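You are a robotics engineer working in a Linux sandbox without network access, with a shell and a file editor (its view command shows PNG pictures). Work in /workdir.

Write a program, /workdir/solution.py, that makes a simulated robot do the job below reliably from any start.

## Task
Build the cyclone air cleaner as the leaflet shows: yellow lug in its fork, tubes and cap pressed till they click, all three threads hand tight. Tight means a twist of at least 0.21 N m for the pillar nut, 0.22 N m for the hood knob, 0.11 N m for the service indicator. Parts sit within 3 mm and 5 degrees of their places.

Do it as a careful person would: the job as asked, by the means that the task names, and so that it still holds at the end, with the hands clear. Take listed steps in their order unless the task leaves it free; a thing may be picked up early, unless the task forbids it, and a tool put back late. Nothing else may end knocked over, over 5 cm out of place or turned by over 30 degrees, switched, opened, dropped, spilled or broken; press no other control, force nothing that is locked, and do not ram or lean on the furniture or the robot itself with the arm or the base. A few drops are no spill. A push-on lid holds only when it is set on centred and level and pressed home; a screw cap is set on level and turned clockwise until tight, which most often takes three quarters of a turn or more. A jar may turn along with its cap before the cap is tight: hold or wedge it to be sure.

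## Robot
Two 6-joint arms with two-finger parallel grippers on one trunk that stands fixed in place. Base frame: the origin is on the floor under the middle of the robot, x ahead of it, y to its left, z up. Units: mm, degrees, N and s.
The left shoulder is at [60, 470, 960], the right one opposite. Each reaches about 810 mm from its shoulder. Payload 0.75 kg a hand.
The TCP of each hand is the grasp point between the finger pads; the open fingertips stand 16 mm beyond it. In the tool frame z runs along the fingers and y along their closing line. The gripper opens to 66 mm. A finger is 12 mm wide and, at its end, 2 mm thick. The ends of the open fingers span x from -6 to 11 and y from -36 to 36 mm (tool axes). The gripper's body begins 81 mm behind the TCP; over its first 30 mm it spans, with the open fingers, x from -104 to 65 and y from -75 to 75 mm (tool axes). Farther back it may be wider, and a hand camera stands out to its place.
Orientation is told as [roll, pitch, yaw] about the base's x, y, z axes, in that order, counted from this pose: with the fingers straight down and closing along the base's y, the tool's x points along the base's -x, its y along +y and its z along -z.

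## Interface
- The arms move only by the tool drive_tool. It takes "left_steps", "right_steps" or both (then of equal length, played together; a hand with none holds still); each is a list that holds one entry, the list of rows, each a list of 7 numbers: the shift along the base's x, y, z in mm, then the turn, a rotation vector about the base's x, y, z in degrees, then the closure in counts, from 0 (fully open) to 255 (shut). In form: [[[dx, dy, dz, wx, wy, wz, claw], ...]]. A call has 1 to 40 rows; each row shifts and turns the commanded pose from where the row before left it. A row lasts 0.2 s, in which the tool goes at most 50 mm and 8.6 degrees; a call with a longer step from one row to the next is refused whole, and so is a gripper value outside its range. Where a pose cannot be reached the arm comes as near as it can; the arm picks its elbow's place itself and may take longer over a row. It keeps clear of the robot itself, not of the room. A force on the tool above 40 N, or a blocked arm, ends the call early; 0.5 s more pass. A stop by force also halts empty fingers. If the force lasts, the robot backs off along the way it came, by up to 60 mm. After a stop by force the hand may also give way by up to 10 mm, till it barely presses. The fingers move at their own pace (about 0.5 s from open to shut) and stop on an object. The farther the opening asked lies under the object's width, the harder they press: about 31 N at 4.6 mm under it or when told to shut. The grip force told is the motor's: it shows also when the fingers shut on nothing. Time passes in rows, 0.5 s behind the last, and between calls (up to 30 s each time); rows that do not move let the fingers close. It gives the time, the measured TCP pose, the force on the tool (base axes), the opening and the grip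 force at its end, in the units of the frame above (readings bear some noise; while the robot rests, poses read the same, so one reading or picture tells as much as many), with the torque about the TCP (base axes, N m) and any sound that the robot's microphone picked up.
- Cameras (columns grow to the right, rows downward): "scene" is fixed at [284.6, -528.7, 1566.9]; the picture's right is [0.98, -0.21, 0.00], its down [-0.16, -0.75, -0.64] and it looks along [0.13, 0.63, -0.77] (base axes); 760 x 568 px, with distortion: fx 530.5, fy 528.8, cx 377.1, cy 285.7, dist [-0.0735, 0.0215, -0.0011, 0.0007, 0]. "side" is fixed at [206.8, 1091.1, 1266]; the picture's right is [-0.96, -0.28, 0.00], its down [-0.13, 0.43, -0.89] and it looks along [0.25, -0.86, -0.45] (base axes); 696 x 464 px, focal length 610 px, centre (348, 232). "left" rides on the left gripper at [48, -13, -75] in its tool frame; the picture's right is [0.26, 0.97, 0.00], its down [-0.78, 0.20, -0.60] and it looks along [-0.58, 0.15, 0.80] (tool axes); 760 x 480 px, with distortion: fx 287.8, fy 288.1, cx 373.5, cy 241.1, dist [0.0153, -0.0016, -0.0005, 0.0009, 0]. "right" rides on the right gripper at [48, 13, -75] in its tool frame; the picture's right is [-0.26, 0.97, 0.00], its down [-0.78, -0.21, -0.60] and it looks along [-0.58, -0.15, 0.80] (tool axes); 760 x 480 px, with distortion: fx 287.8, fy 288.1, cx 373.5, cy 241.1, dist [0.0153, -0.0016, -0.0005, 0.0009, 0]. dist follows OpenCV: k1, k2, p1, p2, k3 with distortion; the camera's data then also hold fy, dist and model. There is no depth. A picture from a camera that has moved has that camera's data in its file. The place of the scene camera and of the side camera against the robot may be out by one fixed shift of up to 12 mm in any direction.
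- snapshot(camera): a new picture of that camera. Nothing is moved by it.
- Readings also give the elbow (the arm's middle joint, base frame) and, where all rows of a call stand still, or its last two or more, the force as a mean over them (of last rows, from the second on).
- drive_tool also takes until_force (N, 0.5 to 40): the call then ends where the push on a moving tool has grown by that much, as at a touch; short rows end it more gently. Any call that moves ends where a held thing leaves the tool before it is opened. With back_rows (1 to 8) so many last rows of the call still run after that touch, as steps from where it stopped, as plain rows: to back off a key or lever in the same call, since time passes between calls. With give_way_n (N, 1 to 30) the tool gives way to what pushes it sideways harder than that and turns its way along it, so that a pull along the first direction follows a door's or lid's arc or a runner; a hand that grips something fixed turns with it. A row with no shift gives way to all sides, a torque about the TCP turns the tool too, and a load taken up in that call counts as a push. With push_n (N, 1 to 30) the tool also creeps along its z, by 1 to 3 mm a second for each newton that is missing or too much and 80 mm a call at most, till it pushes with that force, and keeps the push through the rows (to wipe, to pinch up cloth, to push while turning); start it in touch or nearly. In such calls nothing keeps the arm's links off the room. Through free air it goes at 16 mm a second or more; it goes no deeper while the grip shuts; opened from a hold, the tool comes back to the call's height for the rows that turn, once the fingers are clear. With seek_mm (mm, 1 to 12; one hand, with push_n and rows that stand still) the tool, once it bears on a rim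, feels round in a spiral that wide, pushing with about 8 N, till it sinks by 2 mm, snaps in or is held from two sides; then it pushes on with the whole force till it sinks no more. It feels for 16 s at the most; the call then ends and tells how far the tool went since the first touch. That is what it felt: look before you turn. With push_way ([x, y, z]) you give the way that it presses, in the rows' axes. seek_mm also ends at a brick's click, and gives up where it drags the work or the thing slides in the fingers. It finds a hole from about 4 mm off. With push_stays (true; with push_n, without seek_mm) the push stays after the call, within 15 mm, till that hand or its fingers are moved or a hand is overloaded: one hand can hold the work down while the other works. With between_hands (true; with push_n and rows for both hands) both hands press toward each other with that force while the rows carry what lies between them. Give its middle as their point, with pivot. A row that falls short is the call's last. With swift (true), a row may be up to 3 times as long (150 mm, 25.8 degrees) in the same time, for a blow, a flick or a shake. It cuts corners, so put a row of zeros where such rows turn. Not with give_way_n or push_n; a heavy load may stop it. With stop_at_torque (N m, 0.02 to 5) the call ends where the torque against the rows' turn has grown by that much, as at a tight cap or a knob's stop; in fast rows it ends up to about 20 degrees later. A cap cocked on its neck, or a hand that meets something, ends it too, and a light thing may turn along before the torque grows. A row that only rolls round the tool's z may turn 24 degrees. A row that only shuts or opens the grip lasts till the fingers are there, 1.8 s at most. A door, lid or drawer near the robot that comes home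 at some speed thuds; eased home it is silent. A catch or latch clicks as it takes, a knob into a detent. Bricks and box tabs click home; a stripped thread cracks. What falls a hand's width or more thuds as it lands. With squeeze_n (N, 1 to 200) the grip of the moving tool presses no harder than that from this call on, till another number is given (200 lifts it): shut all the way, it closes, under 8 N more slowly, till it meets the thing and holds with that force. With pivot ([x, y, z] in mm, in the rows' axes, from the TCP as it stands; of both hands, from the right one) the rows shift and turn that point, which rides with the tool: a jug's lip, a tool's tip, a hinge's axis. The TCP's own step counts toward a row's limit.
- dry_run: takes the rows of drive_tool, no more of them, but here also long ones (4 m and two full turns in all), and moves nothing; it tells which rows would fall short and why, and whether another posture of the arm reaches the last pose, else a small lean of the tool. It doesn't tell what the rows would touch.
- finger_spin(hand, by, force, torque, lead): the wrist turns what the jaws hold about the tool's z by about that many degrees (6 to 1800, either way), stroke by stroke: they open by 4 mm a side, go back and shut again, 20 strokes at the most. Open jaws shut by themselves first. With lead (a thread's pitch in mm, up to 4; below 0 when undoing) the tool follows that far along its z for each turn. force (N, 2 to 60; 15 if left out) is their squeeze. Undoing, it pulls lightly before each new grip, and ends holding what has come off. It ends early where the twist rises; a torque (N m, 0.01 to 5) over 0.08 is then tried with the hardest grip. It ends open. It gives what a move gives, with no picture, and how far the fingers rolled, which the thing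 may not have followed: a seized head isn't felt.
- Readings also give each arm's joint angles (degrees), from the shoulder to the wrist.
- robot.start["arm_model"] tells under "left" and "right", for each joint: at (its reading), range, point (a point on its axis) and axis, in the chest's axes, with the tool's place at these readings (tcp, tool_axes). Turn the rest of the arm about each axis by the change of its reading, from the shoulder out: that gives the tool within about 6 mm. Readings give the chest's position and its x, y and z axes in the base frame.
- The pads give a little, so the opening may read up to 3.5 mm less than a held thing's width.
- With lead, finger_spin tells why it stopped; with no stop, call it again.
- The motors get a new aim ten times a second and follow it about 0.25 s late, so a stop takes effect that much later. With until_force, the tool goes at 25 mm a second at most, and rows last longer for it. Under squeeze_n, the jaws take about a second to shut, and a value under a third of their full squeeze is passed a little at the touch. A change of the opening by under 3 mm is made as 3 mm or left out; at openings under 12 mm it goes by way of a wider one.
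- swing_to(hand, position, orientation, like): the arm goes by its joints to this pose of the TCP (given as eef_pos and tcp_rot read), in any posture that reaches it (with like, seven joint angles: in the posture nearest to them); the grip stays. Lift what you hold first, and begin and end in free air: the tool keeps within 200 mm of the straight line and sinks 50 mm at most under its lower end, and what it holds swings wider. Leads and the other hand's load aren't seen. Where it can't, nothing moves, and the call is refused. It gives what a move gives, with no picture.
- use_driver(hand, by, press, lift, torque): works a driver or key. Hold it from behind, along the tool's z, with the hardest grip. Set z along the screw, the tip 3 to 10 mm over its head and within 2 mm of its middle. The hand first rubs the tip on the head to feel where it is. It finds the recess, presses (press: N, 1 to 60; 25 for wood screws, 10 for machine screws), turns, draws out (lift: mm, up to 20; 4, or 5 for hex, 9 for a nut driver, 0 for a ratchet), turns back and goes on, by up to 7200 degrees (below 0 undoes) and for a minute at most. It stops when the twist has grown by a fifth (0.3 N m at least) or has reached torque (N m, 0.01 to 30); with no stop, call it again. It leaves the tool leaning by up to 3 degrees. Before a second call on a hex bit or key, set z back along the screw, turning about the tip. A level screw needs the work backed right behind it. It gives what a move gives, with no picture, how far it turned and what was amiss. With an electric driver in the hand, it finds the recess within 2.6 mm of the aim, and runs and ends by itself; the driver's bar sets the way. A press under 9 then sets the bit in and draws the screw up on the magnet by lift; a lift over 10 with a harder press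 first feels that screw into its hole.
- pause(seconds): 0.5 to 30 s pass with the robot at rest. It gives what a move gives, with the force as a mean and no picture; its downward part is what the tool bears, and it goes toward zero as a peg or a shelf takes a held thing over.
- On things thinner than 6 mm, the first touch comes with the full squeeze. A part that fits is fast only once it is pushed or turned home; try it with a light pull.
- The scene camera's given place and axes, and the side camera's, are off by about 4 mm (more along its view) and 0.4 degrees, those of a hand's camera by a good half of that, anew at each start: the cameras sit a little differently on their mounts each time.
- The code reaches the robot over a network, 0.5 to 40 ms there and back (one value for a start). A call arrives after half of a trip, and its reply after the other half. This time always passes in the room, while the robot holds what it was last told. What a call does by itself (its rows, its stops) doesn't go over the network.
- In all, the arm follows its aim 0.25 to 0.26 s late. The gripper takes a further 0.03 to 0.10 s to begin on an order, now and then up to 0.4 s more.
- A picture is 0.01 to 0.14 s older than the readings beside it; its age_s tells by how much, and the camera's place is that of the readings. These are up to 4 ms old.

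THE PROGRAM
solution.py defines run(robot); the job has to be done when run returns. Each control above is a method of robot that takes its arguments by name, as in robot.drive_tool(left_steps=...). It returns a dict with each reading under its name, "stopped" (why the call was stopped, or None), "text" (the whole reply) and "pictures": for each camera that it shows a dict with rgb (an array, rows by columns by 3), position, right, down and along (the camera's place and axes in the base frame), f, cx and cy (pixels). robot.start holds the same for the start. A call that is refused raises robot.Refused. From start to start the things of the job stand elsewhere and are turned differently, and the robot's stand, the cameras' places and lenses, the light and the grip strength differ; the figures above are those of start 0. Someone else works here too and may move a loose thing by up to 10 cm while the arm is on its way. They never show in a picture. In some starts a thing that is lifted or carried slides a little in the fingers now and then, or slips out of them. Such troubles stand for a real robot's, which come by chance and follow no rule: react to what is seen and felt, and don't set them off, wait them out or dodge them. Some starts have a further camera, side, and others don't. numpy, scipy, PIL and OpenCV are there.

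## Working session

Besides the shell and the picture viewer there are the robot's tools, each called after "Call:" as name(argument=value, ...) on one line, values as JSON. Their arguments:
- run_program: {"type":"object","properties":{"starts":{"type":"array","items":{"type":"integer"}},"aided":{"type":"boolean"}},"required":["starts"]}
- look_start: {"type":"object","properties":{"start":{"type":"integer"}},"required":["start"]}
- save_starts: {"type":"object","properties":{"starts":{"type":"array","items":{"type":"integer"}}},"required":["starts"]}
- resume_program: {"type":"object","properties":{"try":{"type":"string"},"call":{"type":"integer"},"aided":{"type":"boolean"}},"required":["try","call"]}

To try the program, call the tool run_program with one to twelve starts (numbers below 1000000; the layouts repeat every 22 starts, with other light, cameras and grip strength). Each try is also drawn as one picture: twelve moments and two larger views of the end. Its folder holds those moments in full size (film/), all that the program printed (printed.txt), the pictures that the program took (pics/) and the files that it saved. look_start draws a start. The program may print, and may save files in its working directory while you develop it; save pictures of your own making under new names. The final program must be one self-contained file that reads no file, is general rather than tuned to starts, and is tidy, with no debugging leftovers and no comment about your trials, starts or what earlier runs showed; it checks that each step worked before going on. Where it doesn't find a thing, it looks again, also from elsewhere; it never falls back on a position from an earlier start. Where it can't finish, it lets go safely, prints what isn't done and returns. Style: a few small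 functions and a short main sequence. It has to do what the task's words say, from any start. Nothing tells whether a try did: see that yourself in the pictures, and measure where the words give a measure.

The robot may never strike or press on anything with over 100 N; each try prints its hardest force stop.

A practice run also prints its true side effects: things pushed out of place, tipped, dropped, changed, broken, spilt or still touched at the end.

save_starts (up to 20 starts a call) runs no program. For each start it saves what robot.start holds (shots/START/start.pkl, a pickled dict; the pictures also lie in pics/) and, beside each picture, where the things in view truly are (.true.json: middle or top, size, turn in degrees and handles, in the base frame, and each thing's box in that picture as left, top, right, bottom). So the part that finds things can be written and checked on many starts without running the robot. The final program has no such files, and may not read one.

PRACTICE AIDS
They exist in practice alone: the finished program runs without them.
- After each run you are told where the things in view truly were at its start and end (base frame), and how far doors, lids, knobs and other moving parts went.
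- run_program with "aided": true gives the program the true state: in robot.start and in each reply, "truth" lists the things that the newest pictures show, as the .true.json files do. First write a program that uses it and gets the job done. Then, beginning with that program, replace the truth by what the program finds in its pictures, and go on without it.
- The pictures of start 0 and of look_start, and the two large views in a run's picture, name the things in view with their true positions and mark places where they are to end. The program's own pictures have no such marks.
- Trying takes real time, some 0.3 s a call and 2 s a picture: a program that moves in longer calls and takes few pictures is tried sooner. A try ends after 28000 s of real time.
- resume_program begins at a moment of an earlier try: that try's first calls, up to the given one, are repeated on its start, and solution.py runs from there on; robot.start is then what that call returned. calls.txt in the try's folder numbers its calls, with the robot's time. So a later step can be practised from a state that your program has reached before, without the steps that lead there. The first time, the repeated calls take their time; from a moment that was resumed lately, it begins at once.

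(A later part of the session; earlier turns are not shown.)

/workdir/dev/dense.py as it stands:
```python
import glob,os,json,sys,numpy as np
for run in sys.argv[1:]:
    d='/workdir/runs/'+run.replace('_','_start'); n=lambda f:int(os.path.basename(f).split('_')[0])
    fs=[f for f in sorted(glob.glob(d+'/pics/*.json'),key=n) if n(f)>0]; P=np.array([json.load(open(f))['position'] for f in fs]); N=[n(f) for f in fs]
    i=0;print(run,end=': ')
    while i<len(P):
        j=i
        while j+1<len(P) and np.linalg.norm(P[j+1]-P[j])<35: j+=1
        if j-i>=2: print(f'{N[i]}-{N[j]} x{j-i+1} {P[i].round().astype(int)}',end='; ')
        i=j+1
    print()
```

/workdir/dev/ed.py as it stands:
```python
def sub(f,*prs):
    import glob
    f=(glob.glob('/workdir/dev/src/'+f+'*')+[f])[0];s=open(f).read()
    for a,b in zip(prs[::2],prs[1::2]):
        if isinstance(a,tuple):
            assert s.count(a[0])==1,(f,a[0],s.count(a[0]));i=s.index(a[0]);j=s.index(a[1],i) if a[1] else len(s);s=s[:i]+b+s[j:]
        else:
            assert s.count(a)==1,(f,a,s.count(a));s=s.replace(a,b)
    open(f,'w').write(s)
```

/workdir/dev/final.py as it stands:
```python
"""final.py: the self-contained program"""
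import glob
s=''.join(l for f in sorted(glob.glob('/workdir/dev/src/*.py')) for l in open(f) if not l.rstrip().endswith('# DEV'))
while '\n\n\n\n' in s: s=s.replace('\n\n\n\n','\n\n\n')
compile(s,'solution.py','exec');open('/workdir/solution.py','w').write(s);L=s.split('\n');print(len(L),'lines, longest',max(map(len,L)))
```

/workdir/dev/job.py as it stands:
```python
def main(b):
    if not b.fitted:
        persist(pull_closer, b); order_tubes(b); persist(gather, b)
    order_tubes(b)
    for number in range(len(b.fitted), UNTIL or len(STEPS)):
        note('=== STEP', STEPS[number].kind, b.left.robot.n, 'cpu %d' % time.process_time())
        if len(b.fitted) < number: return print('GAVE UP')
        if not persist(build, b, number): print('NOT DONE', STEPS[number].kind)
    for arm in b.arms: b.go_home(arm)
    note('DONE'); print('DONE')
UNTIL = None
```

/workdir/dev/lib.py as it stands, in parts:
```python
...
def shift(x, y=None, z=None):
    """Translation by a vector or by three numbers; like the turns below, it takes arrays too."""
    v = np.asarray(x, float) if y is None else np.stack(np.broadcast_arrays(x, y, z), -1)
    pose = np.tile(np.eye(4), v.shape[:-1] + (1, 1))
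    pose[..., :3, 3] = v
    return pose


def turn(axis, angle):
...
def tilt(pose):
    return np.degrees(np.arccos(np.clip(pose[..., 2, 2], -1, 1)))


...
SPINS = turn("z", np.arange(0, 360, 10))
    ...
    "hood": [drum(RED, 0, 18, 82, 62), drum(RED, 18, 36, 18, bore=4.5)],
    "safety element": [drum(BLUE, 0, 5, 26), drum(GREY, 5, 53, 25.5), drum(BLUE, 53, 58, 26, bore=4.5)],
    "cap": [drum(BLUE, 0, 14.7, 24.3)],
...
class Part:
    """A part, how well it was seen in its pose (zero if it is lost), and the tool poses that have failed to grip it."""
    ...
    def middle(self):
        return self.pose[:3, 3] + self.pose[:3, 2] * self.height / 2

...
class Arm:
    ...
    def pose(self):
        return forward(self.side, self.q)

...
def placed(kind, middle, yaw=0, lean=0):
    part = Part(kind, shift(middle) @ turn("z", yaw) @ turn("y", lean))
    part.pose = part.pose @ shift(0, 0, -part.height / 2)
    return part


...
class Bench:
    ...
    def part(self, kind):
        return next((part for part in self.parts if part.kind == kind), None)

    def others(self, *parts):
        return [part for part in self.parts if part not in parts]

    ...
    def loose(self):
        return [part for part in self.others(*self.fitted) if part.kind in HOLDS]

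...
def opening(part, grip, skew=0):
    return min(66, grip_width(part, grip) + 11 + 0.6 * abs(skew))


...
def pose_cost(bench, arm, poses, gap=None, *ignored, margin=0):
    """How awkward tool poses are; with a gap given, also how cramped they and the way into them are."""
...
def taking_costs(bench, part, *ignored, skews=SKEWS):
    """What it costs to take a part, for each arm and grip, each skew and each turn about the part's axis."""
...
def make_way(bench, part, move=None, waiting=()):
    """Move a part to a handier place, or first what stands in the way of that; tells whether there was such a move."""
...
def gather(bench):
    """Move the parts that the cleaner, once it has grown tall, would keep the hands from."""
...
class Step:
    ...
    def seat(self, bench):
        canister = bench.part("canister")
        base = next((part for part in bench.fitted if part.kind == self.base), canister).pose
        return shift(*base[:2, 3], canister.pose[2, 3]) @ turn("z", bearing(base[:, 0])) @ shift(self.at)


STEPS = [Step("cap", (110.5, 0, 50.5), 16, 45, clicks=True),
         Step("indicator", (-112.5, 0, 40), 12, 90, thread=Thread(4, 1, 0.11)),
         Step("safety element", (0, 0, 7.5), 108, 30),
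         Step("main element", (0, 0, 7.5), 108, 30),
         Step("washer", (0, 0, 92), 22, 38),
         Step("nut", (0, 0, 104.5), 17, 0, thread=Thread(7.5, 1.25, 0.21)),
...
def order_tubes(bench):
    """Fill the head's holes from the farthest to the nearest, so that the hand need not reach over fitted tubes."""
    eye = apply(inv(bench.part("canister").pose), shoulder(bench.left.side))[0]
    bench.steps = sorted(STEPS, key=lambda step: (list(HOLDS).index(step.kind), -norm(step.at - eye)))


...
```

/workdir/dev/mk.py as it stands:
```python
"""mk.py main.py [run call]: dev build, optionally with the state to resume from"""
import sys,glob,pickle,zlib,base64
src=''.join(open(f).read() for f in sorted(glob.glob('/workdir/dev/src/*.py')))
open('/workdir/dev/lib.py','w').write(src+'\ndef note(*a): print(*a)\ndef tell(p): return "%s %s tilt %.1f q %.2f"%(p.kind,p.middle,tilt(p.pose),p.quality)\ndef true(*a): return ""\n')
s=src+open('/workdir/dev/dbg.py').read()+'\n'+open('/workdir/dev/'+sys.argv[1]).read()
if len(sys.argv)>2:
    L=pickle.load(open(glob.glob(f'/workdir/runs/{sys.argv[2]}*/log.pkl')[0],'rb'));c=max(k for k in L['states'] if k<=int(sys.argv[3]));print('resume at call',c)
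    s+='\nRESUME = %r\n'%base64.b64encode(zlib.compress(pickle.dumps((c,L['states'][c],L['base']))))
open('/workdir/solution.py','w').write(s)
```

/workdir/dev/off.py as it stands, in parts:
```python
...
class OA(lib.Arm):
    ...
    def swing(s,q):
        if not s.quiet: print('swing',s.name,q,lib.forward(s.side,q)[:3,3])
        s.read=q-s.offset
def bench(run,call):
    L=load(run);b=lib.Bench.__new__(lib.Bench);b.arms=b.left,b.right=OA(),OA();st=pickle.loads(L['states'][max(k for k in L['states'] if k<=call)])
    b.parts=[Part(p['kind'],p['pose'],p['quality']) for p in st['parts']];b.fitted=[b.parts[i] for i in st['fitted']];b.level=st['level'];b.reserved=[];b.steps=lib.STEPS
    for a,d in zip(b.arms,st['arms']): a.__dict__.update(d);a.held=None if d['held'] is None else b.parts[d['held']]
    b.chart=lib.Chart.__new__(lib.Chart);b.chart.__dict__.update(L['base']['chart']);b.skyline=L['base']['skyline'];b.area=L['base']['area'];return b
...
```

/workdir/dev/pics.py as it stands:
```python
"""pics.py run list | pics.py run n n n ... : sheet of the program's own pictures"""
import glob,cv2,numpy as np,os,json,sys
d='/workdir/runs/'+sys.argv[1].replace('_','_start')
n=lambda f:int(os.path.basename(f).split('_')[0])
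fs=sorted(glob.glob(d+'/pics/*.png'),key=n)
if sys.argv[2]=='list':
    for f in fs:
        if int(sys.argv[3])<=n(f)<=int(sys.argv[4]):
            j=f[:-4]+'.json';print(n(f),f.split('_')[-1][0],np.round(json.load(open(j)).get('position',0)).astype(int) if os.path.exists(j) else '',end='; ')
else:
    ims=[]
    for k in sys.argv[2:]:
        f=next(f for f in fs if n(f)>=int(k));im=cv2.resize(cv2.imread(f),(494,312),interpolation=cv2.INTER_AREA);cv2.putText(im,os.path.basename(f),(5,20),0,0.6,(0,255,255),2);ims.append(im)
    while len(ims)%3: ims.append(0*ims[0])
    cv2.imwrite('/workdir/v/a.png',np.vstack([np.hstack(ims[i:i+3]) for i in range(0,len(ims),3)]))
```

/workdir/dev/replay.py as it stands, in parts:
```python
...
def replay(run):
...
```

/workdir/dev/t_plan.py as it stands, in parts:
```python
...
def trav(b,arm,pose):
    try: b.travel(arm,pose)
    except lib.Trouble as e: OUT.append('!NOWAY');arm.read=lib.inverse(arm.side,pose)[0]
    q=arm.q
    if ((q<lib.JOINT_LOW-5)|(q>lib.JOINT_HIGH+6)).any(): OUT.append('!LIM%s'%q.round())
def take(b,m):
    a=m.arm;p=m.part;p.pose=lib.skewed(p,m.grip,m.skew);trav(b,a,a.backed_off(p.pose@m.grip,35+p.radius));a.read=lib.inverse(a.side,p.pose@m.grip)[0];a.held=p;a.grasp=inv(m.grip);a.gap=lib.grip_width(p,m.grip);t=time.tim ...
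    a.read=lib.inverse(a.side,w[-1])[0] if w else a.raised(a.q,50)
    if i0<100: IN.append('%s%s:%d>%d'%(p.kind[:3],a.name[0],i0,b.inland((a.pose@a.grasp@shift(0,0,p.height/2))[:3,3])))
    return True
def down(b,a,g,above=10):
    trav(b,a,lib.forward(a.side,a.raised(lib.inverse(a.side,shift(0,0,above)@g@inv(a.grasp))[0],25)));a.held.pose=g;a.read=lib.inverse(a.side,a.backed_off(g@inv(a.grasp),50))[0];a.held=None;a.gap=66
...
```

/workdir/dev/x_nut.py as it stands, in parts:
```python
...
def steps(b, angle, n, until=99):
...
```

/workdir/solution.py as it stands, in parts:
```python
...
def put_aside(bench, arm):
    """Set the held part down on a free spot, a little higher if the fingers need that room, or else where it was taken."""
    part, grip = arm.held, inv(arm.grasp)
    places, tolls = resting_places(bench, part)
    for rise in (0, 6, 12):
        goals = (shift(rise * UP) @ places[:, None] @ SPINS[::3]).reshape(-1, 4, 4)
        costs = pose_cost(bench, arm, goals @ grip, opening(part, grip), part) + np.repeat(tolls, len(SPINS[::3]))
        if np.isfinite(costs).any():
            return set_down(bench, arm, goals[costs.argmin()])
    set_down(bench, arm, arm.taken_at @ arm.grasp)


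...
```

```bash
cd /workdir/dev; export OMP_NUM_THREADS=1 OPENBLAS_NUM_THREADS=1; python pics.py 060_164 list 74 1130; echo; python dense.py 060_15{8,9} 060_16{0,1,2,3,5,6,7,8} 060_175 | cut -c1-200
```

```text
78 l [333 329 941]; 92 l [453 516 917]; 103 l [376  84 897]; 115 l [404 505 884]; 127 l [372 237 893]; 139 l [507 448 879]; 149 l [514 296 959]; 162 l [ 441  331 1048]; 165 l [ 358  156 1006]; 170 l [506 446 891]; 181 l [509 168 880]; 191 l [422  53 856]; 202 l [600 246 852]; 211 l [573 257 849]; 220 l [595 248 832]; 229 l [573 256 840]; 237 l [594 247 831]; 246 l [573 257 840]; 254 l [596 248 833]; 265 r [ 524 -166  844]; 276 r [314  60 835]; 288 l [343 124 904]; 299 l [314 266 936]; 306 l [310 269 906]; 325 l [304 278 993]; 328 l [466 233 980]; 332 r [ 347 -211  890]; 344 r [ 583 -158  879]; 352 r [ 531 -297  843]; 363 r [ 456 -321 1004]; 366 r [370 -96 965]; 369 r [ 544 -412  963]; 372 r [ 473 -197 1035]; 377 r [ 535 -278  856]; 387 r [333  40 850]; 399 l [354  95 899]; 410 l [585 360 866]; 417 l [581 359 830]; 425 l [579 358 833]; 433 l [585 360 833]; 445 l [549 338 986]; 449 l [440 233 954]; 454 l [622 243 916]; 475 l [621 244 898]; 496 l [620 246 894]; 517 l [620 247 893]; 534 l [527 275 992]; 537 l [523 404 938]; 540 l [453 516 933]; 551 l [342 393 967]; 554 l [305 626 971]; 558 l [442 350 975]; 561 l [ 534  619 1048]; 564 l [450 515 933]; 573 l [ 421  273 1016]; 610 l [322 215 924]; 614 l [421 413 934]; 617 l [358 447 988]; 629 l [ 423  272 1052]; 667 l [303 206 963]; 670 l [414 433 961]; 674 r [ 400 -282  883]; 685 r [349   3 861]; 696 l [336 106 890]; 707 l [426 279 982]; 722 l [314 310 945]; 725 l [ 456  320 1031]; 730 l [343 667 794]; 742 l [456 470 895]; 752 l [388 439 897]; 761 l [461 224 995]; 778 l [ 509  313 1116]; 781 l [ 366  195 1104]; 787 l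 [510 245 964]; 808 l [508 246 950]; 828 l [508 246 948]; 849 l [509 247 948]; 869 l [508 247 945]; 890 l [509 246 945]; 911 l [507 247 943]; 932 l [508 247 944]; 946 l [ 420  246 1120]; 949 l [ 556  314 1109]; 952 l [ 458  206 1115]; 955 l [ 459  392 1100]; 958 l [ 304  282 1054]; 961 l [ 555  314 1109]; 964 l [ 538  468 1018]; 975 l [ 410  271 1124]; 1014 l [406 274 969]; 1021 l [ 349  151 1086]; 1024 l [ 362  402 1079]; 1029 l [441 162 881]; 1042 l [ 556  334 1011]; 1061 l [ 520  308 1081]; 1065 l [ 433  176 1044]; 1069 l [296 130 879]; 1079 l [ 448  182 1000]; 1099 l [ 439  239 1075]; 1103 l [ 566  335 1037]; 1107 l [373  16 890]; 1119 l [509 449 885]; 1129 l [562 590 830]; 
060_158: 223-287 x4 [614 231 914]; 544-668 x7 [534 310 963]; 1172-1296 x7 [ 535  317 1046]; 
060_159: 279-344 x4 [510 419 910]; 631-761 x7 [517 299 965]; 859-892 x5 [519 211 950]; 1252-1375 x7 [ 517  301 1049]; 
060_160: 283-369 x5 [504 320 912]; 591-717 x7 [526 207 965]; 785-822 x6 [464 278 994]; 1250-1380 x7 [ 524  207 1039]; 
060_161: 280-346 x4 [556 116 918]; 714-876 x7 [515 225 966]; 1479-1602 x7 [ 510  228 1049]; 
060_162: 202-224 x4 [527 454 857]; 247-312 x4 [528 356 910]; 609-763 x8 [551 235 964]; 1291-1417 x7 [ 551  243 1051]; 
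060_163: 219-307 x5 [657 347 914]; 555-680 x7 [546 327 964]; 833-848 x3 [532 213 958]; 1203-1327 x7 [ 538  325 1046]; 
060_165: 260-286 x4 [557 354 874]; 306-370 x4 [567 241 915]; 789-923 x7 [492 137 968]; 1427-1552 x7 [ 499  140 1054]; 
060_166: 245-310 x4 [555 117 915]; 546-673 x7 [543 232 965]; 1165-1289 x7 [ 538  233 1052]; 
060_167: 219-286 x4 [653 289 918]; 555-679 x7 [574 371 967]; 1159-1281 x7 [ 571  370 1046]; 
060_168: 212-277 x4 [471 279 911]; 563-687 x7 [474 160 965]; 1231-1357 x7 [ 469  160 1045]; 
060_175: 307-372 x4 [525 336 912]; 626-750 x7 [523 211 966]; 1268-1390 x7 [ 520  210 1045]; 
```

View /workdir/runs/060_start164/film.png

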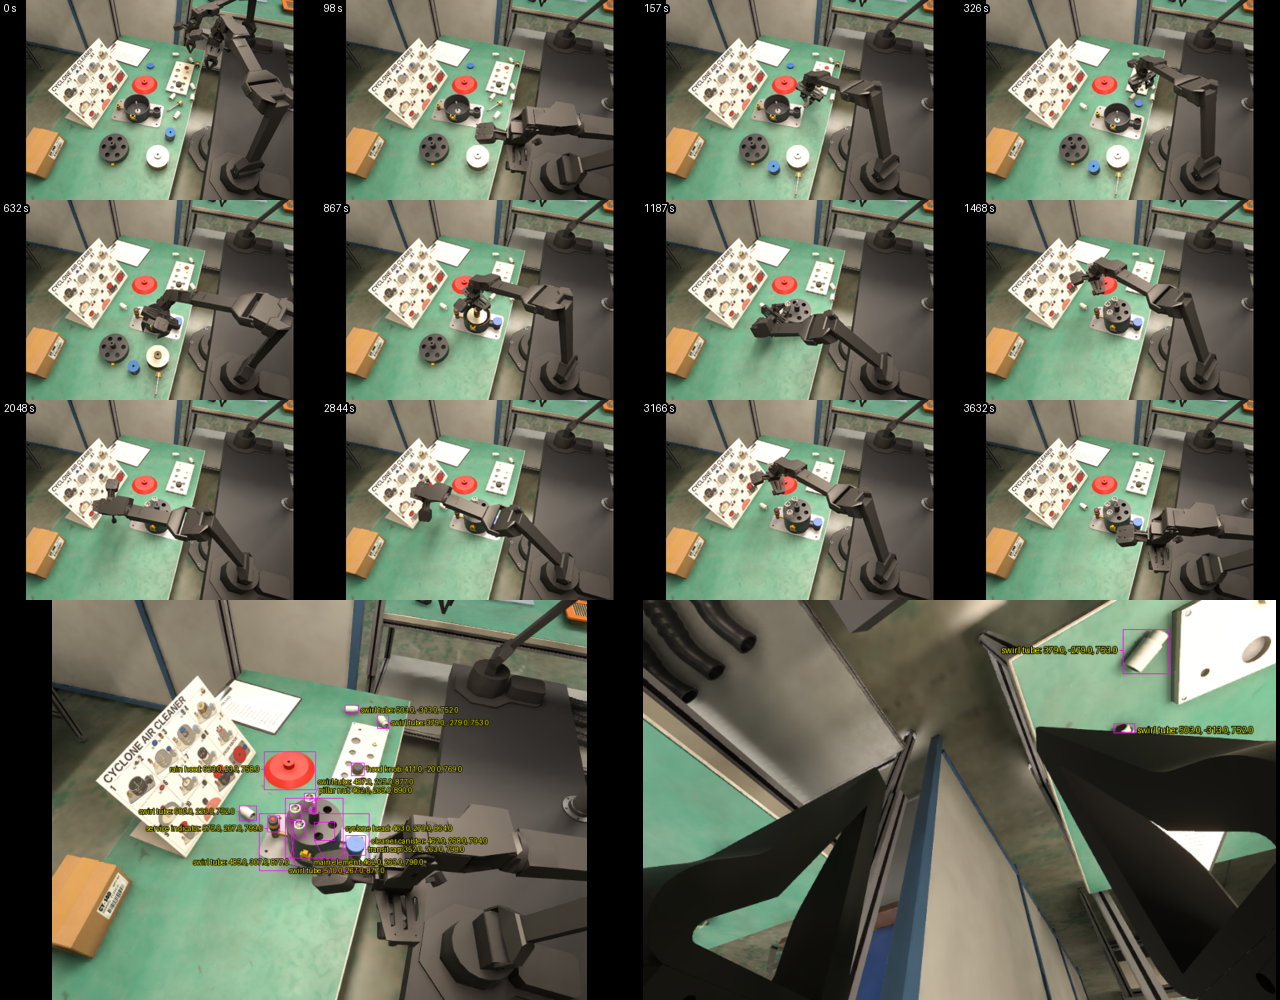

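```bash
cd /workdir/dev; cat t_plan.py; ls cache | tr '\n' ' '
```

```text
"""plan the whole job offline with perfect execution"""
from off import *
import time
OA.quiet=True;V='-v' in sys.argv;OUT=[];IN=[];TT=[]
lib.note=(lambda *a:print(*a)) if V else (lambda *a:None)
def trav(b,arm,pose):
    try: b.travel(arm,pose)
    except lib.Trouble as e: OUT.append('!NOWAY');arm.read=lib.inverse(arm.side,pose)[0]
    q=arm.q
    if ((q<lib.JOINT_LOW-5)|(q>lib.JOINT_HIGH+6)).any(): OUT.append('!LIM%s'%q.round())
def take(b,m):
    a=m.arm;p=m.part;p.pose=lib.skewed(p,m.grip,m.skew);trav(b,a,a.backed_off(p.pose@m.grip,35+p.radius));a.read=lib.inverse(a.side,p.pose@m.grip)[0];a.held=p;a.grasp=inv(m.grip);a.gap=lib.grip_width(p,m.grip);t=time.time();w=lib.way_inland(b,a);i0=b.inland(p.middle);TT.append(time.time()-t)
    a.read=lib.inverse(a.side,w[-1])[0] if w else a.raised(a.q,50)
    if i0<100: IN.append('%s%s:%d>%d'%(p.kind[:3],a.name[0],i0,b.inland((a.pose@a.grasp@shift(0,0,p.height/2))[:3,3])))
    return True
def down(b,a,g,above=10):
    trav(b,a,lib.forward(a.side,a.raised(lib.inverse(a.side,shift(0,0,above)@g@inv(a.grasp))[0],25)));a.held.pose=g;a.read=lib.inverse(a.side,a.backed_off(g@inv(a.grasp),50))[0];a.held=None;a.gap=66
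def park(b,m):
    p=m.part;OUT.append('(%s%s%d%s)'%(p.kind[:3],m.arm.name[0].upper(),m.cost,'_'*int(tilt(m.goal)>45)+'e'*int(abs(m.grip[2,1])>.5)+'r'*int(m.goal[2,3]>b.level+17)+'s%d'%m.skew*(m.skew!=0)));take(b,m);down(b,m.arm,m.goal)
    if V: print('   park',p.kind,m.arm.name,p.middle,tilt(m.grip@lib.DOWN))
def pull(b,s,e):
    C=b.part('canister');trav(b,b.left,b.left.backed_off(s,55));OUT.append('PULL%d/%d'%(norm((e-s)[:3,3]),tilt(s@lib.DOWN)));r=b.hand_rooms(b.left,np.array([s,e]),26,C)
    if r.min()<3: OUT.append('!ROOM%d'%r.min())
    C.pose=e@inv(s)@C.pose;b.left.read=lib.inverse(-1,b.left.backed_off(e,50))[0]
lib.take,lib.park,lib.pull=take,park,pull
for i in [int(a) for a in sys.argv[1:] if a!='-v']*(__name__=='__main__'):
    b=cached(i);OUT.clear();t0=time.time();b.search=lambda p:OUT.append('?'+p.kind[:3])
    for p in b.parts:
        if p.kind in('tube','nut') and min(norm(p.middle-t['c']) for t in tru(i) if t['kind']==p.kind)>40: b.parts.remove(p)
    try: lib.pull_closer(b);lib.order_tubes(b);OUT.append('G');lib.gather(b);OUT.append('|')
    except lib.Trouble as e: OUT.append('!!'+str(e))
    for s in b.steps:
        if not [p for p in b.loose() if p.kind==s.kind]: continue
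        try:
            m=lib.fetch(b,s);p=m.part;down(b,b.left,m.goal,s.above);OUT.append('%s%d'%(s.kind[:3],m.cost))
        except lib.Trouble as e: OUT.append('!!'+str(e));p=[p for p in b.loose() if p.kind==s.kind][0];p.pose=s.seat(b)
        b.fitted.append(p)
    print(i,'%ds'%(time.time()-t0),*[k+('x%d'%n if (n:=len(list(g)))>1 else '') for k,g in lib.itertools.groupby(o.replace("the ",'').replace(" can't be picked up",'') for o in OUT if not(o[:3].isalpha() and o[3:].isdigit() and int(o[3:])<7))],flush=True)
    print('    ',*IN,'t %.2f'%max(TT),flush=True);IN.clear()
0.pkl 1.pkl 10.pkl 11.pkl 12.pkl 13.pkl 14.pkl 15.pkl 16.pkl 17.pkl 18.pkl 19.pkl 2.pkl 20.pkl 21.pkl 3.pkl 4.pkl 5.pkl 6.pkl 7.pkl 8.pkl 9.pkl r053_136.pkl r053_138.pkl r059_153.pkl 
```

```bash
cd /workdir/dev; export OMP_NUM_THREADS=1 OPENBLAS_NUM_THREADS=1; cp -r src src_v5; cp lib.py lib_v5.py; cat > t164.py <<'E'
import sys; V='-v' in sys.argv
import t_plan; from t_plan import *
from replay import replay
b,view,ns=replay('060_164'); b.search=lambda p:OUT.append('?'+p.kind[:3]); OUT.clear()
C=b.part('canister'); C.pose=shift(462,266,C.pose[2,3])@lib.turn('z',-179); lib.order_tubes(b)
near=lambda k,xy:min((p for p in b.parts if p.kind==k),key=lambda p:norm(p.middle[:2]-xy))
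b.part('safety element').pose[:2,3]=(480,560); b.part('nut').pose=lib.placed('nut',(385,600,b.level+11),90,98).pose
t=near('tube',(370,195)); t.pose=shift(575-370,405-195,0)@t.pose
for k in range(2):
    for p in b.loose():
        if p.kind in('tube','hood','knob'):
            tower=[Part(s.kind,s.seat(b)) for s in lib.STEPS]; c0=lib.taking_costs(b,p).min(); b.parts+=tower; c1=lib.taking_costs(b,p).min(); b.parts=b.parts[:-2];c2=lib.taking_costs(b,p).min(); b.parts=b.others(*tower)
            print(p.kind,p.middle.round(),'tilt %.0f: %.1f, tower %.1f, no hood %.1f'%(tilt(p.pose),c0,c1,c2))
    if not k: lib.gather(b); print(OUT)
E
timeout 550 python t164.py 2>&1 | tail -22
```

```text
hood [632.  24. 760.] tilt 0: 4.2, tower 4.6, no hood 4.2
knob [419. -19. 771.] tilt 0: 0.9, tower 0.9, no hood 0.9
tube [ 513. -312.  755.] tilt 99: 0.1, tower 0.1, no hood 0.1
tube [ 387. -278.  756.] tilt 92: 0.3, tower 0.3, no hood 0.3
tube [584. 406. 755.] tilt 90: 0.6, tower 1.7, no hood 1.7
tube [434.  75. 755.] tilt 90: 0.2, tower 0.2, no hood 0.2
tube [332. -39. 755.] tilt 90: 6.8, tower 6.8, no hood 6.8
tube [318.  45. 755.] tilt 88: 0.1, tower 0.1, no hood 0.1
[]
hood [632.  24. 760.] tilt 0: 4.2, tower 4.6, no hood 4.2
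knob [419. -19. 771.] tilt 0: 0.9, tower 0.9, no hood 0.9
tube [ 513. -312.  755.] tilt 99: 0.1, tower 0.1, no hood 0.1
tube [ 387. -278.  756.] tilt 92: 0.3, tower 0.3, no hood 0.3
tube [584. 406. 755.] tilt 90: 0.6, tower 1.7, no hood 1.7
tube [434.  75. 755.] tilt 90: 0.2, tower 0.2, no hood 0.2
tube [332. -39. 755.] tilt 90: 6.8, tower 6.8, no hood 6.8
tube [318.  45. 755.] tilt 88: 0.1, tower 0.1, no hood 0.1
```

```bash
cd /workdir/dev; export OMP_NUM_THREADS=1 OPENBLAS_NUM_THREADS=1; python pics.py 060_164 139 170 181 191 202 211 220 229 254; cat >> t164.py <<'E'
for n in (139,170,181,191,202,211,220,229,254): T=view(n).tool; print(n,T[:3,3].round(),'z',T[:3,2].round(2),'y',T[:3,1].round(2))
E
sed -i 's/^for k in range(2):/for k in range(0):/' t164.py; python t164.py
```

```text
139 [506. 396. 807.] z [ 0.02 -0.   -1.  ] y [ 0.86 -0.5   0.02]
170 [504. 395. 818.] z [ 0.01  0.   -1.  ] y [ 0.86 -0.5   0.01]
181 [488. 120. 808.] z [ 0.02 -0.02 -1.  ] y [ 0.64 -0.77  0.02]
191 [473. 108. 816.] z [ 0.39  0.31 -0.87] y [-0.64  0.76 -0.01]
202 [683. 230. 814.] z [ 0.49 -0.18 -0.85] y [ 0.34  0.94 -0.  ]
211 [656. 241. 809.] z [ 0.48 -0.18 -0.86] y [ 0.34  0.94 -0.  ]
220 [677. 232. 790.] z [ 0.46 -0.17 -0.87] y [0.34 0.94 0.  ]
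229 [655. 240. 799.] z [ 0.46 -0.17 -0.87] y [ 0.34  0.94 -0.  ]
254 [678. 232. 792.] z [ 0.46 -0.17 -0.87] y [0.34 0.94 0.  ]
```

View /workdir/v/a.png

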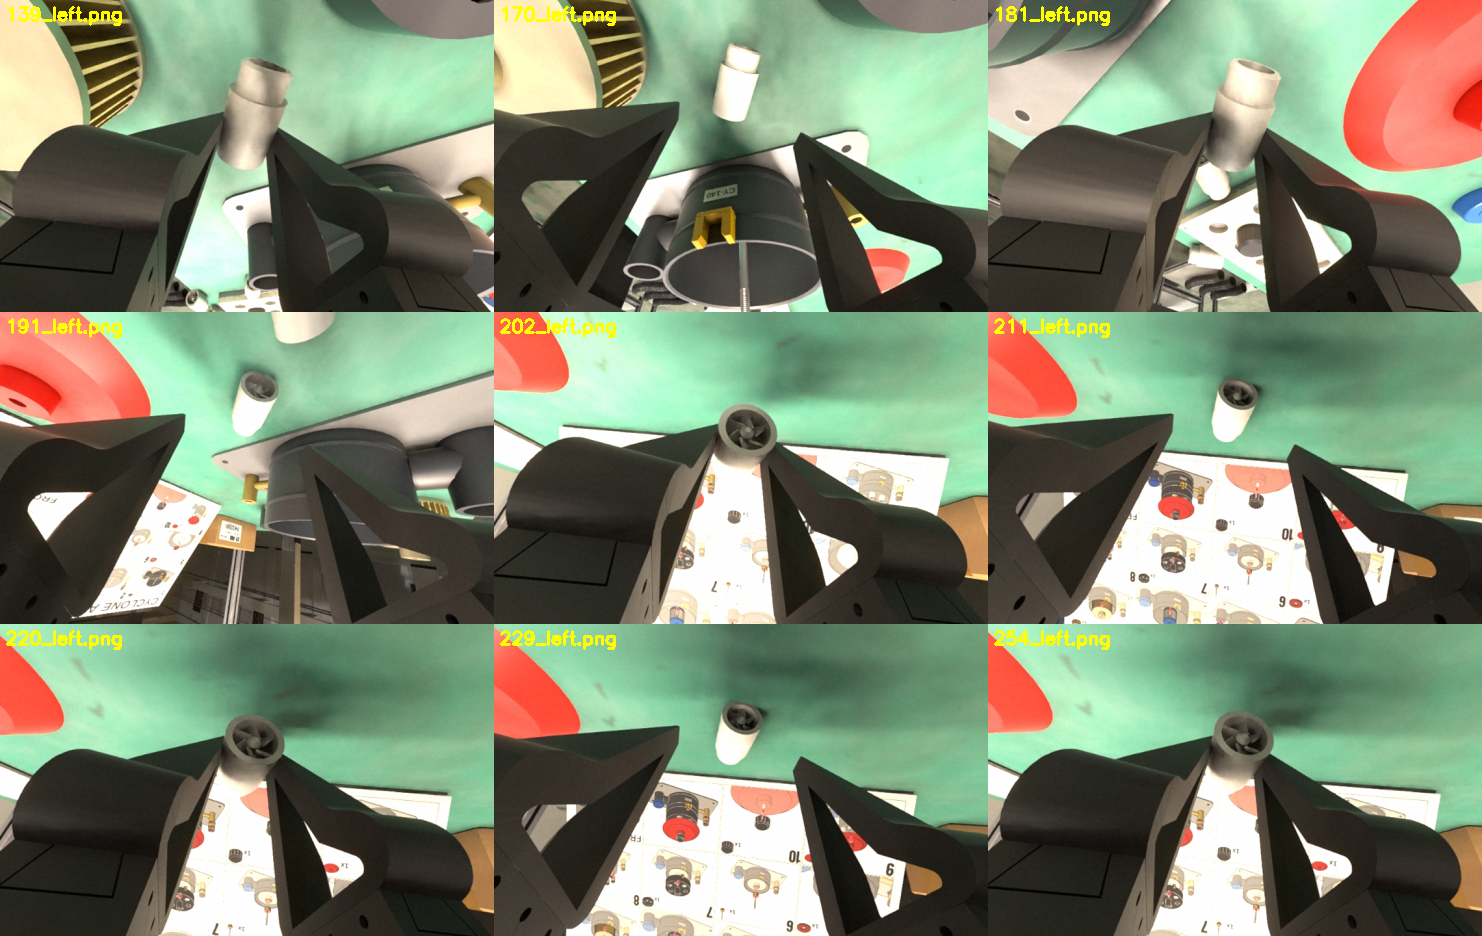

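```bash
cd /workdir/dev; export OMP_NUM_THREADS=1 OPENBLAS_NUM_THREADS=1; cat > e3.py <<'E'
from ed import sub
sub('60','''    def move_assembly(self''','''    @contextmanager
    def at_turn_of(self, part):
        """Meanwhile the assembly is taken to have grown as far as it will have when the last such part is fetched."""
        last = max(number for number, step in enumerate(self.steps) if step.kind == part.kind)
        before = self.parts
        self.parts = before + [Part(step.kind, step.seat(self)) for step in self.steps[len(self.fitted):last]]
        try:
            yield
        finally:
            self.parts = before

    def move_assembly(self''')
sub('70','''        for hand, (arm, grip) in enumerate(options):
            turns[batch, hand] = pose_cost(bench, arm, places[batch, None] @ (SPINS @ grip), opening(part, grip), part)
''','''        with bench.at_turn_of(part):
            for hand, (arm, grip) in enumerate(options):
                turns[batch, hand] = pose_cost(bench, arm, places[batch, None] @ (SPINS @ grip), opening(part, grip), part)
''')
sub('77',('def gather','# ------'),'''def gather(bench):
    """Move the parts that the cleaner, once it has grown tall, would keep the hands from."""
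    for part in 5 * [part for part in bench.loose() if part.kind in ("tube", "hood", "knob")]:
        with bench.at_turn_of(part):
            cost = taking_costs(bench, part).min()
        if cost > 5 and cost > taking_costs(bench, part).min() + 5:
            make_way(bench, part)


''')
E
python e3.py; python mk.py job.py >/dev/null; cp final_v5.py ../solution.py
python - <<'E'
s=open('t164.py').read()
s=s[:s.index("t=near('tube'")]+'''t=near('tube',(370,195)); keep=t.pose.copy()
for xy,yaw in (((503,392),-120),((503,392),60),((488,120),40),((680,228),-20)):
    t.pose=lib.placed('tube',(*xy,b.level+13),yaw,90).pose; OUT.clear(); t0=time.time()
    lib.gather(b); c0=lib.taking_costs(b,t).min(); tower=[Part(s.kind,s.seat(b)) for s in lib.STEPS[:12]]; b.parts+=tower; c1=lib.taking_costs(b,t).min(); b.parts=b.others(*tower)
    print(xy,OUT,t.middle.round(),'%.1f %.1f'%(c0,c1),'%ds'%(time.time()-t0))
'''
open('t164.py','w').write(s)
E
python t164.py; cp lib.py lib_new.py; cp lib_v5.py lib.py; echo OLD; python t164.py; cp lib_new.py lib.py
```

```text
(503, 392) [] [503. 392. 755.] 0.5 2.1 13s
(503, 392) ['(tubL10_)', '!NOWAY', '!NOWAY'] [544. 552. 755.] 0.7 0.7 14s
(488, 120) [] [488. 120. 755.] 0.3 2.7 13s
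(680, 228) ['(tubL15_)', '!NOWAY', '!NOWAY'] [376. 132. 755.] 0.2 0.9 16s
OLD
(503, 392) [] [503. 392. 755.] 0.5 2.1 13s
(503, 392) ['(tubL8_)', '!NOWAY', '!NOWAY', '(tubL7_)', '!NOWAY', '!NOWAY', '(tubL7_)', '!NOWAY', '!NOWAY', '(tubL7_)', '!NOWAY', '!NOWAY', '(tubL7_)', '!NOWAY', '!NOWAY'] [676. 228. 755.] 0.7 inf 16s
(488, 120) ['(tubL8_)', '!NOWAY', '!NOWAY', '(tubL7_)', '!NOWAY', '!NOWAY', '(tubL7_)', '!NOWAY', '!NOWAY', '(tubL7_)', '!NOWAY', '!NOWAY', '(tubL7_)', '!NOWAY', '!NOWAY'] [676. 228. 755.] 0.7 inf 17s
(680, 228) ['(tubL15_)', '!NOWAY', '!NOWAY'] [376. 132. 755.] 0.2 0.9 16s
```

```bash
cd /workdir/dev; export OMP_NUM_THREADS=1 OPENBLAS_NUM_THREADS=1; cat > e4.py <<'E'
from ed import sub
sub('77','''        costs = pose_cost(bench, arm, goals @ grip, opening(part, grip), part) + np.repeat(tolls, len(SPINS[::3]))
''','''        with bench.at_turn_of(part):
            costs = pose_cost(bench, arm, goals @ grip, opening(part, grip), part) + np.repeat(tolls, len(SPINS[::3]))
''')
sub('off.py','        s.read=q-s.offset\n','        s.read=q-s.offset;return True\n')
E
python e4.py; python mk.py job.py >/dev/null; cp final_v5.py ../solution.py; timeout 570 python t_plan.py $(seq 0 21) > /tmp/plan_new.txt 2>&1; grep -v "^    " /tmp/plan_new.txt | cut -c1-260
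```

```text
0 25s (tubL6_) PULL80/0 G | (capR9r) (indR9_r) (wasR13) (nutR18_r) (nutL11_) (nutL7) (tubL7_) (tubL13_) (hooL8) (knoR6r)
1 26s (nutL11_) PULL150/0 G | (capR5) (indL9_) (wasR10) (nutL7) (tubL9_) (tubL8_) (tubR17_ers12) (tubL12_e) (tubR8_r) (tubR9_r) (hooR6r) (knoR5)
2 22s (safL4) PULL140/0 G | (capR6) (nutL19_) (nutL7) (tubL13_e) (tubR8_r) (tubR11_r) (hooR6r) (knoR4)
3 22s (safL4) (tubL6_) (tubL7_) (tubL9_) PULL130/0 G | (capR8) (indR10_r) was7 (nutR18_r) (nutR12r) (nutL4) (tubL22rs24) (hooR9r) (knoR7)
4 23s PULL170/0 G | (capR5) (indR9_) (nutR13_) (nutL7) tub7 (tubL9_) (tubR10_r) (tubR9_) (hooR5r) (knoR9_r) (knoL5)
5 22s (maiL4) (safL4) PULL190/0 G (tubL13_e) | (capR7) (indR8_r) (wasR8) (nutR20_r) (nutL13) tub7 (tubL13_e) (hooR5) (knoR3)
6 28s (tubL11_e) (nutL35_) PULL50/0 G | (capR5) (indR7_r) (nutL11r) tub7 (tubL11_) (tubL7_) (tubL11_e) (tubR9) (hooR4r) (knoR4)
7 26s (safL4) PULL160/0 G | (capR5) (indR11_er) (wasR10) (nutL18) (tubR7_) (tubR8_) (tubR7_r) (tubR9_r)x2 (hooR14) (hooL8) (knoR4)
8 27s PULL80/0 G | (capR6) (indL17_e) (wasR11) (nutL11_) (nutL7) tub12 (tubR12_er) (tubR8_r) (tubR14_er) (hooR5r) (knoR4)
9 30s PULL60/0 G | (capR5) (indR8_r) (nutR22_r) (nutL8r) (tubL10_e) (tubL6_) (tubL11_e) (tubR10_r) (hooR4r) (knoR4)
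10 29s (safL3) (nutL18_) (tubL7_) PULL130/0 G | (capR8) (indR14_e) (wasR12) (nutL8) (tubL6_) (tubL14_e) (tubR9) (tubR14_) (tubR10_) (hooL8) (knoL4)
11 27s (safL3) (tubL7_) PULL110/0 G | (capR9) (tubL7) (indR10_r) (wasR7) (tubR15_er) (tubR10_r)x2 (hooR4r) (knoL4)
12 27s (tubL7_) PULL100/0 G | (capR9) (indR7_r) (nutR7r) tub14 (tubR8_r) (tubR10r) (hooR5r) (knoR4)
13 24s PULL210/0 G | (capR7) (indR7_r) (nutR17_) (nutR11r) (tubL11_e) (tubR8_) (tubR9_) (hooR7)
14 40s G | (capR4) (indR10_r) (wasR9) (nutR24_) (nutL11_) (nutL7) (tubL7_)x2 (tubR9_)x2 (tubR15_e) (tubR9_) (hooR6r) (knoR3)
15 27s (tubL6_)x2 PULL180/0 G | (capR7) (indL9_) (wasR12) (nutR22) (nutR6) (tubL6_) tub7 (tubR8r) (tubR9_r) (hooR5r) (knoR7)
16 24s (safL3) PULL99/0 G | (capR9r) (indR7_r) was13 (nutR23_r) (nutL7) tub8 (tubR12_r) (tubR9r) (hooR6r) (knoR7r)
17 24s PULL90/0 G | (knoR8) (capR5) (indR7_r) (nutL18_) (nutL7) (tubL7_) (tubL9_) (tubR9_r) (tubR12_er) (tubR9_r) (hooR5r)
18 29s (safL5) (tubL8_)x2 PULL140/0 G | (capR5) (indL12_e) (wasR9) (nutR16_) (nutR11) tub7 (tubL8_) (tubR12_e) (tubR7_) (tubR8_) (hooR10r) (hooL5) (knoR4)
19 25s (tubL6_) PULL89/0 G | (capR6) (indR7_r) (wasR6) (nutR9) (tubL6_) (tubR12_e) (tubR15_s-12) (tubR9_) (tubR8_) (hooR12r) (hooL6) (knoR4)
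20 26s (safL3) PULL59/0 G (tubL7_) | (capR7) (indR10_r) (nutL13_) (nutL8) tub8 (tubL11_e) (tubR9_r) (tubR10_r) (hooR9)
```

```bash
cd /workdir/dev; export OMP_NUM_THREADS=1 OPENBLAS_NUM_THREADS=1; python - <<'E'
s=open('t_plan.py').read()
s=s.replace("OA.quiet=True;","SEED=int(sys.argv.pop(1));R=np.random.default_rng(SEED)\nOA.quiet=True;")
s=s.replace("take(b,m);down(b,m.arm,m.goal)","take(b,m);down(b,m.arm,m.goal);jig(p,1.5,2)")
s=s.replace("C.pose=e@inv(s)@C.pose;","C.pose=e@inv(s)@C.pose;jig(C,4,4);")
s=s.replace("def trav(","def jig(p,mm,deg):\n    c=p.middle;p.pose=shift(*R.normal(0,mm,2),0)@shift(c)@lib.turn('z',R.normal(0,deg))@shift(-c)@p.pose\ndef trav(")
s=s.replace("    try: lib.pull_closer","    R=np.random.default_rng(100*SEED+i);g=shift(*R.normal(0,2.5,2),0)\n    for p in b.parts: p.pose=g@p.pose;jig(p,0.6,0.3 if p.kind in('rack','canister') else 2)\n    try: lib.pull_closer")
s=s.replace("    print('    ',*IN,'t %.2f'%max(TT),flush=True);IN.clear()\n","")
open('t_stress.py','w').write(s)
E
(for s in 1 2 3; do python t_stress.py $s 21 $(seq 0 20); done > /tmp/stress.txt 2>&1; echo finished >> /tmp/stress.txt)
```

```text
Still running in the background as job /tmp/bash_jobs.1000/9bcbfa0e48bd (pid 9804).
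```

```bash
wc -l /tmp/stress.txt; grep -E '!|\?|Error|x[3-9]|\([a-z]{3}[LR][3-9][0-9]| [a-z]{3}(1[5-9]|[2-9][0-9])|^21 ' /tmp/stress.txt | cut -c1-300; awk '{print NF}' /tmp/stress.txt | sort -n | tail -3
```

```text
67 /tmp/stress.txt
21 23s (safL4) (tubL7_) PULL70/0 G (tubL29s-48) | (capR6) (indR8_r) (wasR11) (nutR10r) (tubR8_r) (tubR10_r) (hooR13) (knoR6)
6 30s (tubL12_e) (tubL11_e) (nutL38_) PULL50/0 G | (capR5) (indR7_r) (nutL11_) (nutL7) tub7 (tubL11_) (tubL7_) (tubR9) (hooR4r) (knoR4)
21 21s (safL4) (tubL7_) PULL70/0 G (tubL29s-48) | (capR7) (indR8_r) (wasR11) (nutR12r) (tubR8_r) (tubR10_r) (hooR13) (knoR6)
6 29s (tubL11_e) (nutL34_) PULL50/0 G | (capR5) (indR7_r) (nutL11r) (tubL10_) (tubL7_) (tubL11_e) (tubR9_) (hooR4r) (knoR4)
21 22s (safL4) (tubL7_) PULL70/0 G (tubL28_es24) | (capR8) (indR8_r) (wasR11) (nutR10r) (tubR8r) (tubR9_r) (hooR13) (knoR6)
6 32s (tubL11_e)x2 (nutL36_) PULL50/0 G | (capR4) (indR7_r) (nutL13r) (tubL8_) tub7 (tubL7_) (tubR9_) (hooR4r) (knoR4)
21
21
22
```

```bash
cd /workdir/dev; export OMP_NUM_THREADS=1 OPENBLAS_NUM_THREADS=1; python final.py; cp ../solution.py final_v6.py; diff final_v5.py final_v6.py; cd ..; grep -c -i -E "DEV|note\(|truth|pickle" solution.py; python -c "import solution"; rm -rf __pycache__
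```

```text
2013 lines, longest 125
1075a1076,1086
>     @contextmanager
>     def at_turn_of(self, part):
>         """Meanwhile the assembly is taken to have grown as far as it will have when the last such part is fetched."""
>         last = max(number for number, step in enumerate(self.steps) if step.kind == part.kind)
>         before = self.parts
>         self.parts = before + [Part(step.kind, step.seat(self)) for step in self.steps[len(self.fitted):last]]
>         try:
>             yield
>         finally:
>             self.parts = before
> 
1425,1426c1436,1438
<         for hand, (arm, grip) in enumerate(options):
<             turns[batch, hand] = pose_cost(bench, arm, places[batch, None] @ (SPINS @ grip), opening(part, grip), part)
---
>         with bench.at_turn_of(part):
>             for hand, (arm, grip) in enumerate(options):
>                 turns[batch, hand] = pose_cost(bench, arm, places[batch, None] @ (SPINS @ grip), opening(part, grip), part)
1586c1598,1599
<         costs = pose_cost(bench, arm, goals @ grip, opening(part, grip), part) + np.repeat(tolls, len(SPINS[::3]))
---
>         with bench.at_turn_of(part):
>             costs = pose_cost(bench, arm, goals @ grip, opening(part, grip), part) + np.repeat(tolls, len(SPINS[::3]))
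1639d1651
<     tower = [Part(step.kind, step.seat(bench)) for step in STEPS]
1641,1645c1653,1655
<         bench.parts += tower
<         cost = taking_costs(bench, part).min()
<         cut_off = cost > 5 and cost > taking_costs(bench, part, *tower).min() + 5
<         bench.parts = bench.others(*tower)
<         if cut_off:
---
>         with bench.at_turn_of(part):
>             cost = taking_costs(bench, part).min()
>         if cost > 5 and cost > taking_costs(bench, part).min() + 5:
0
```

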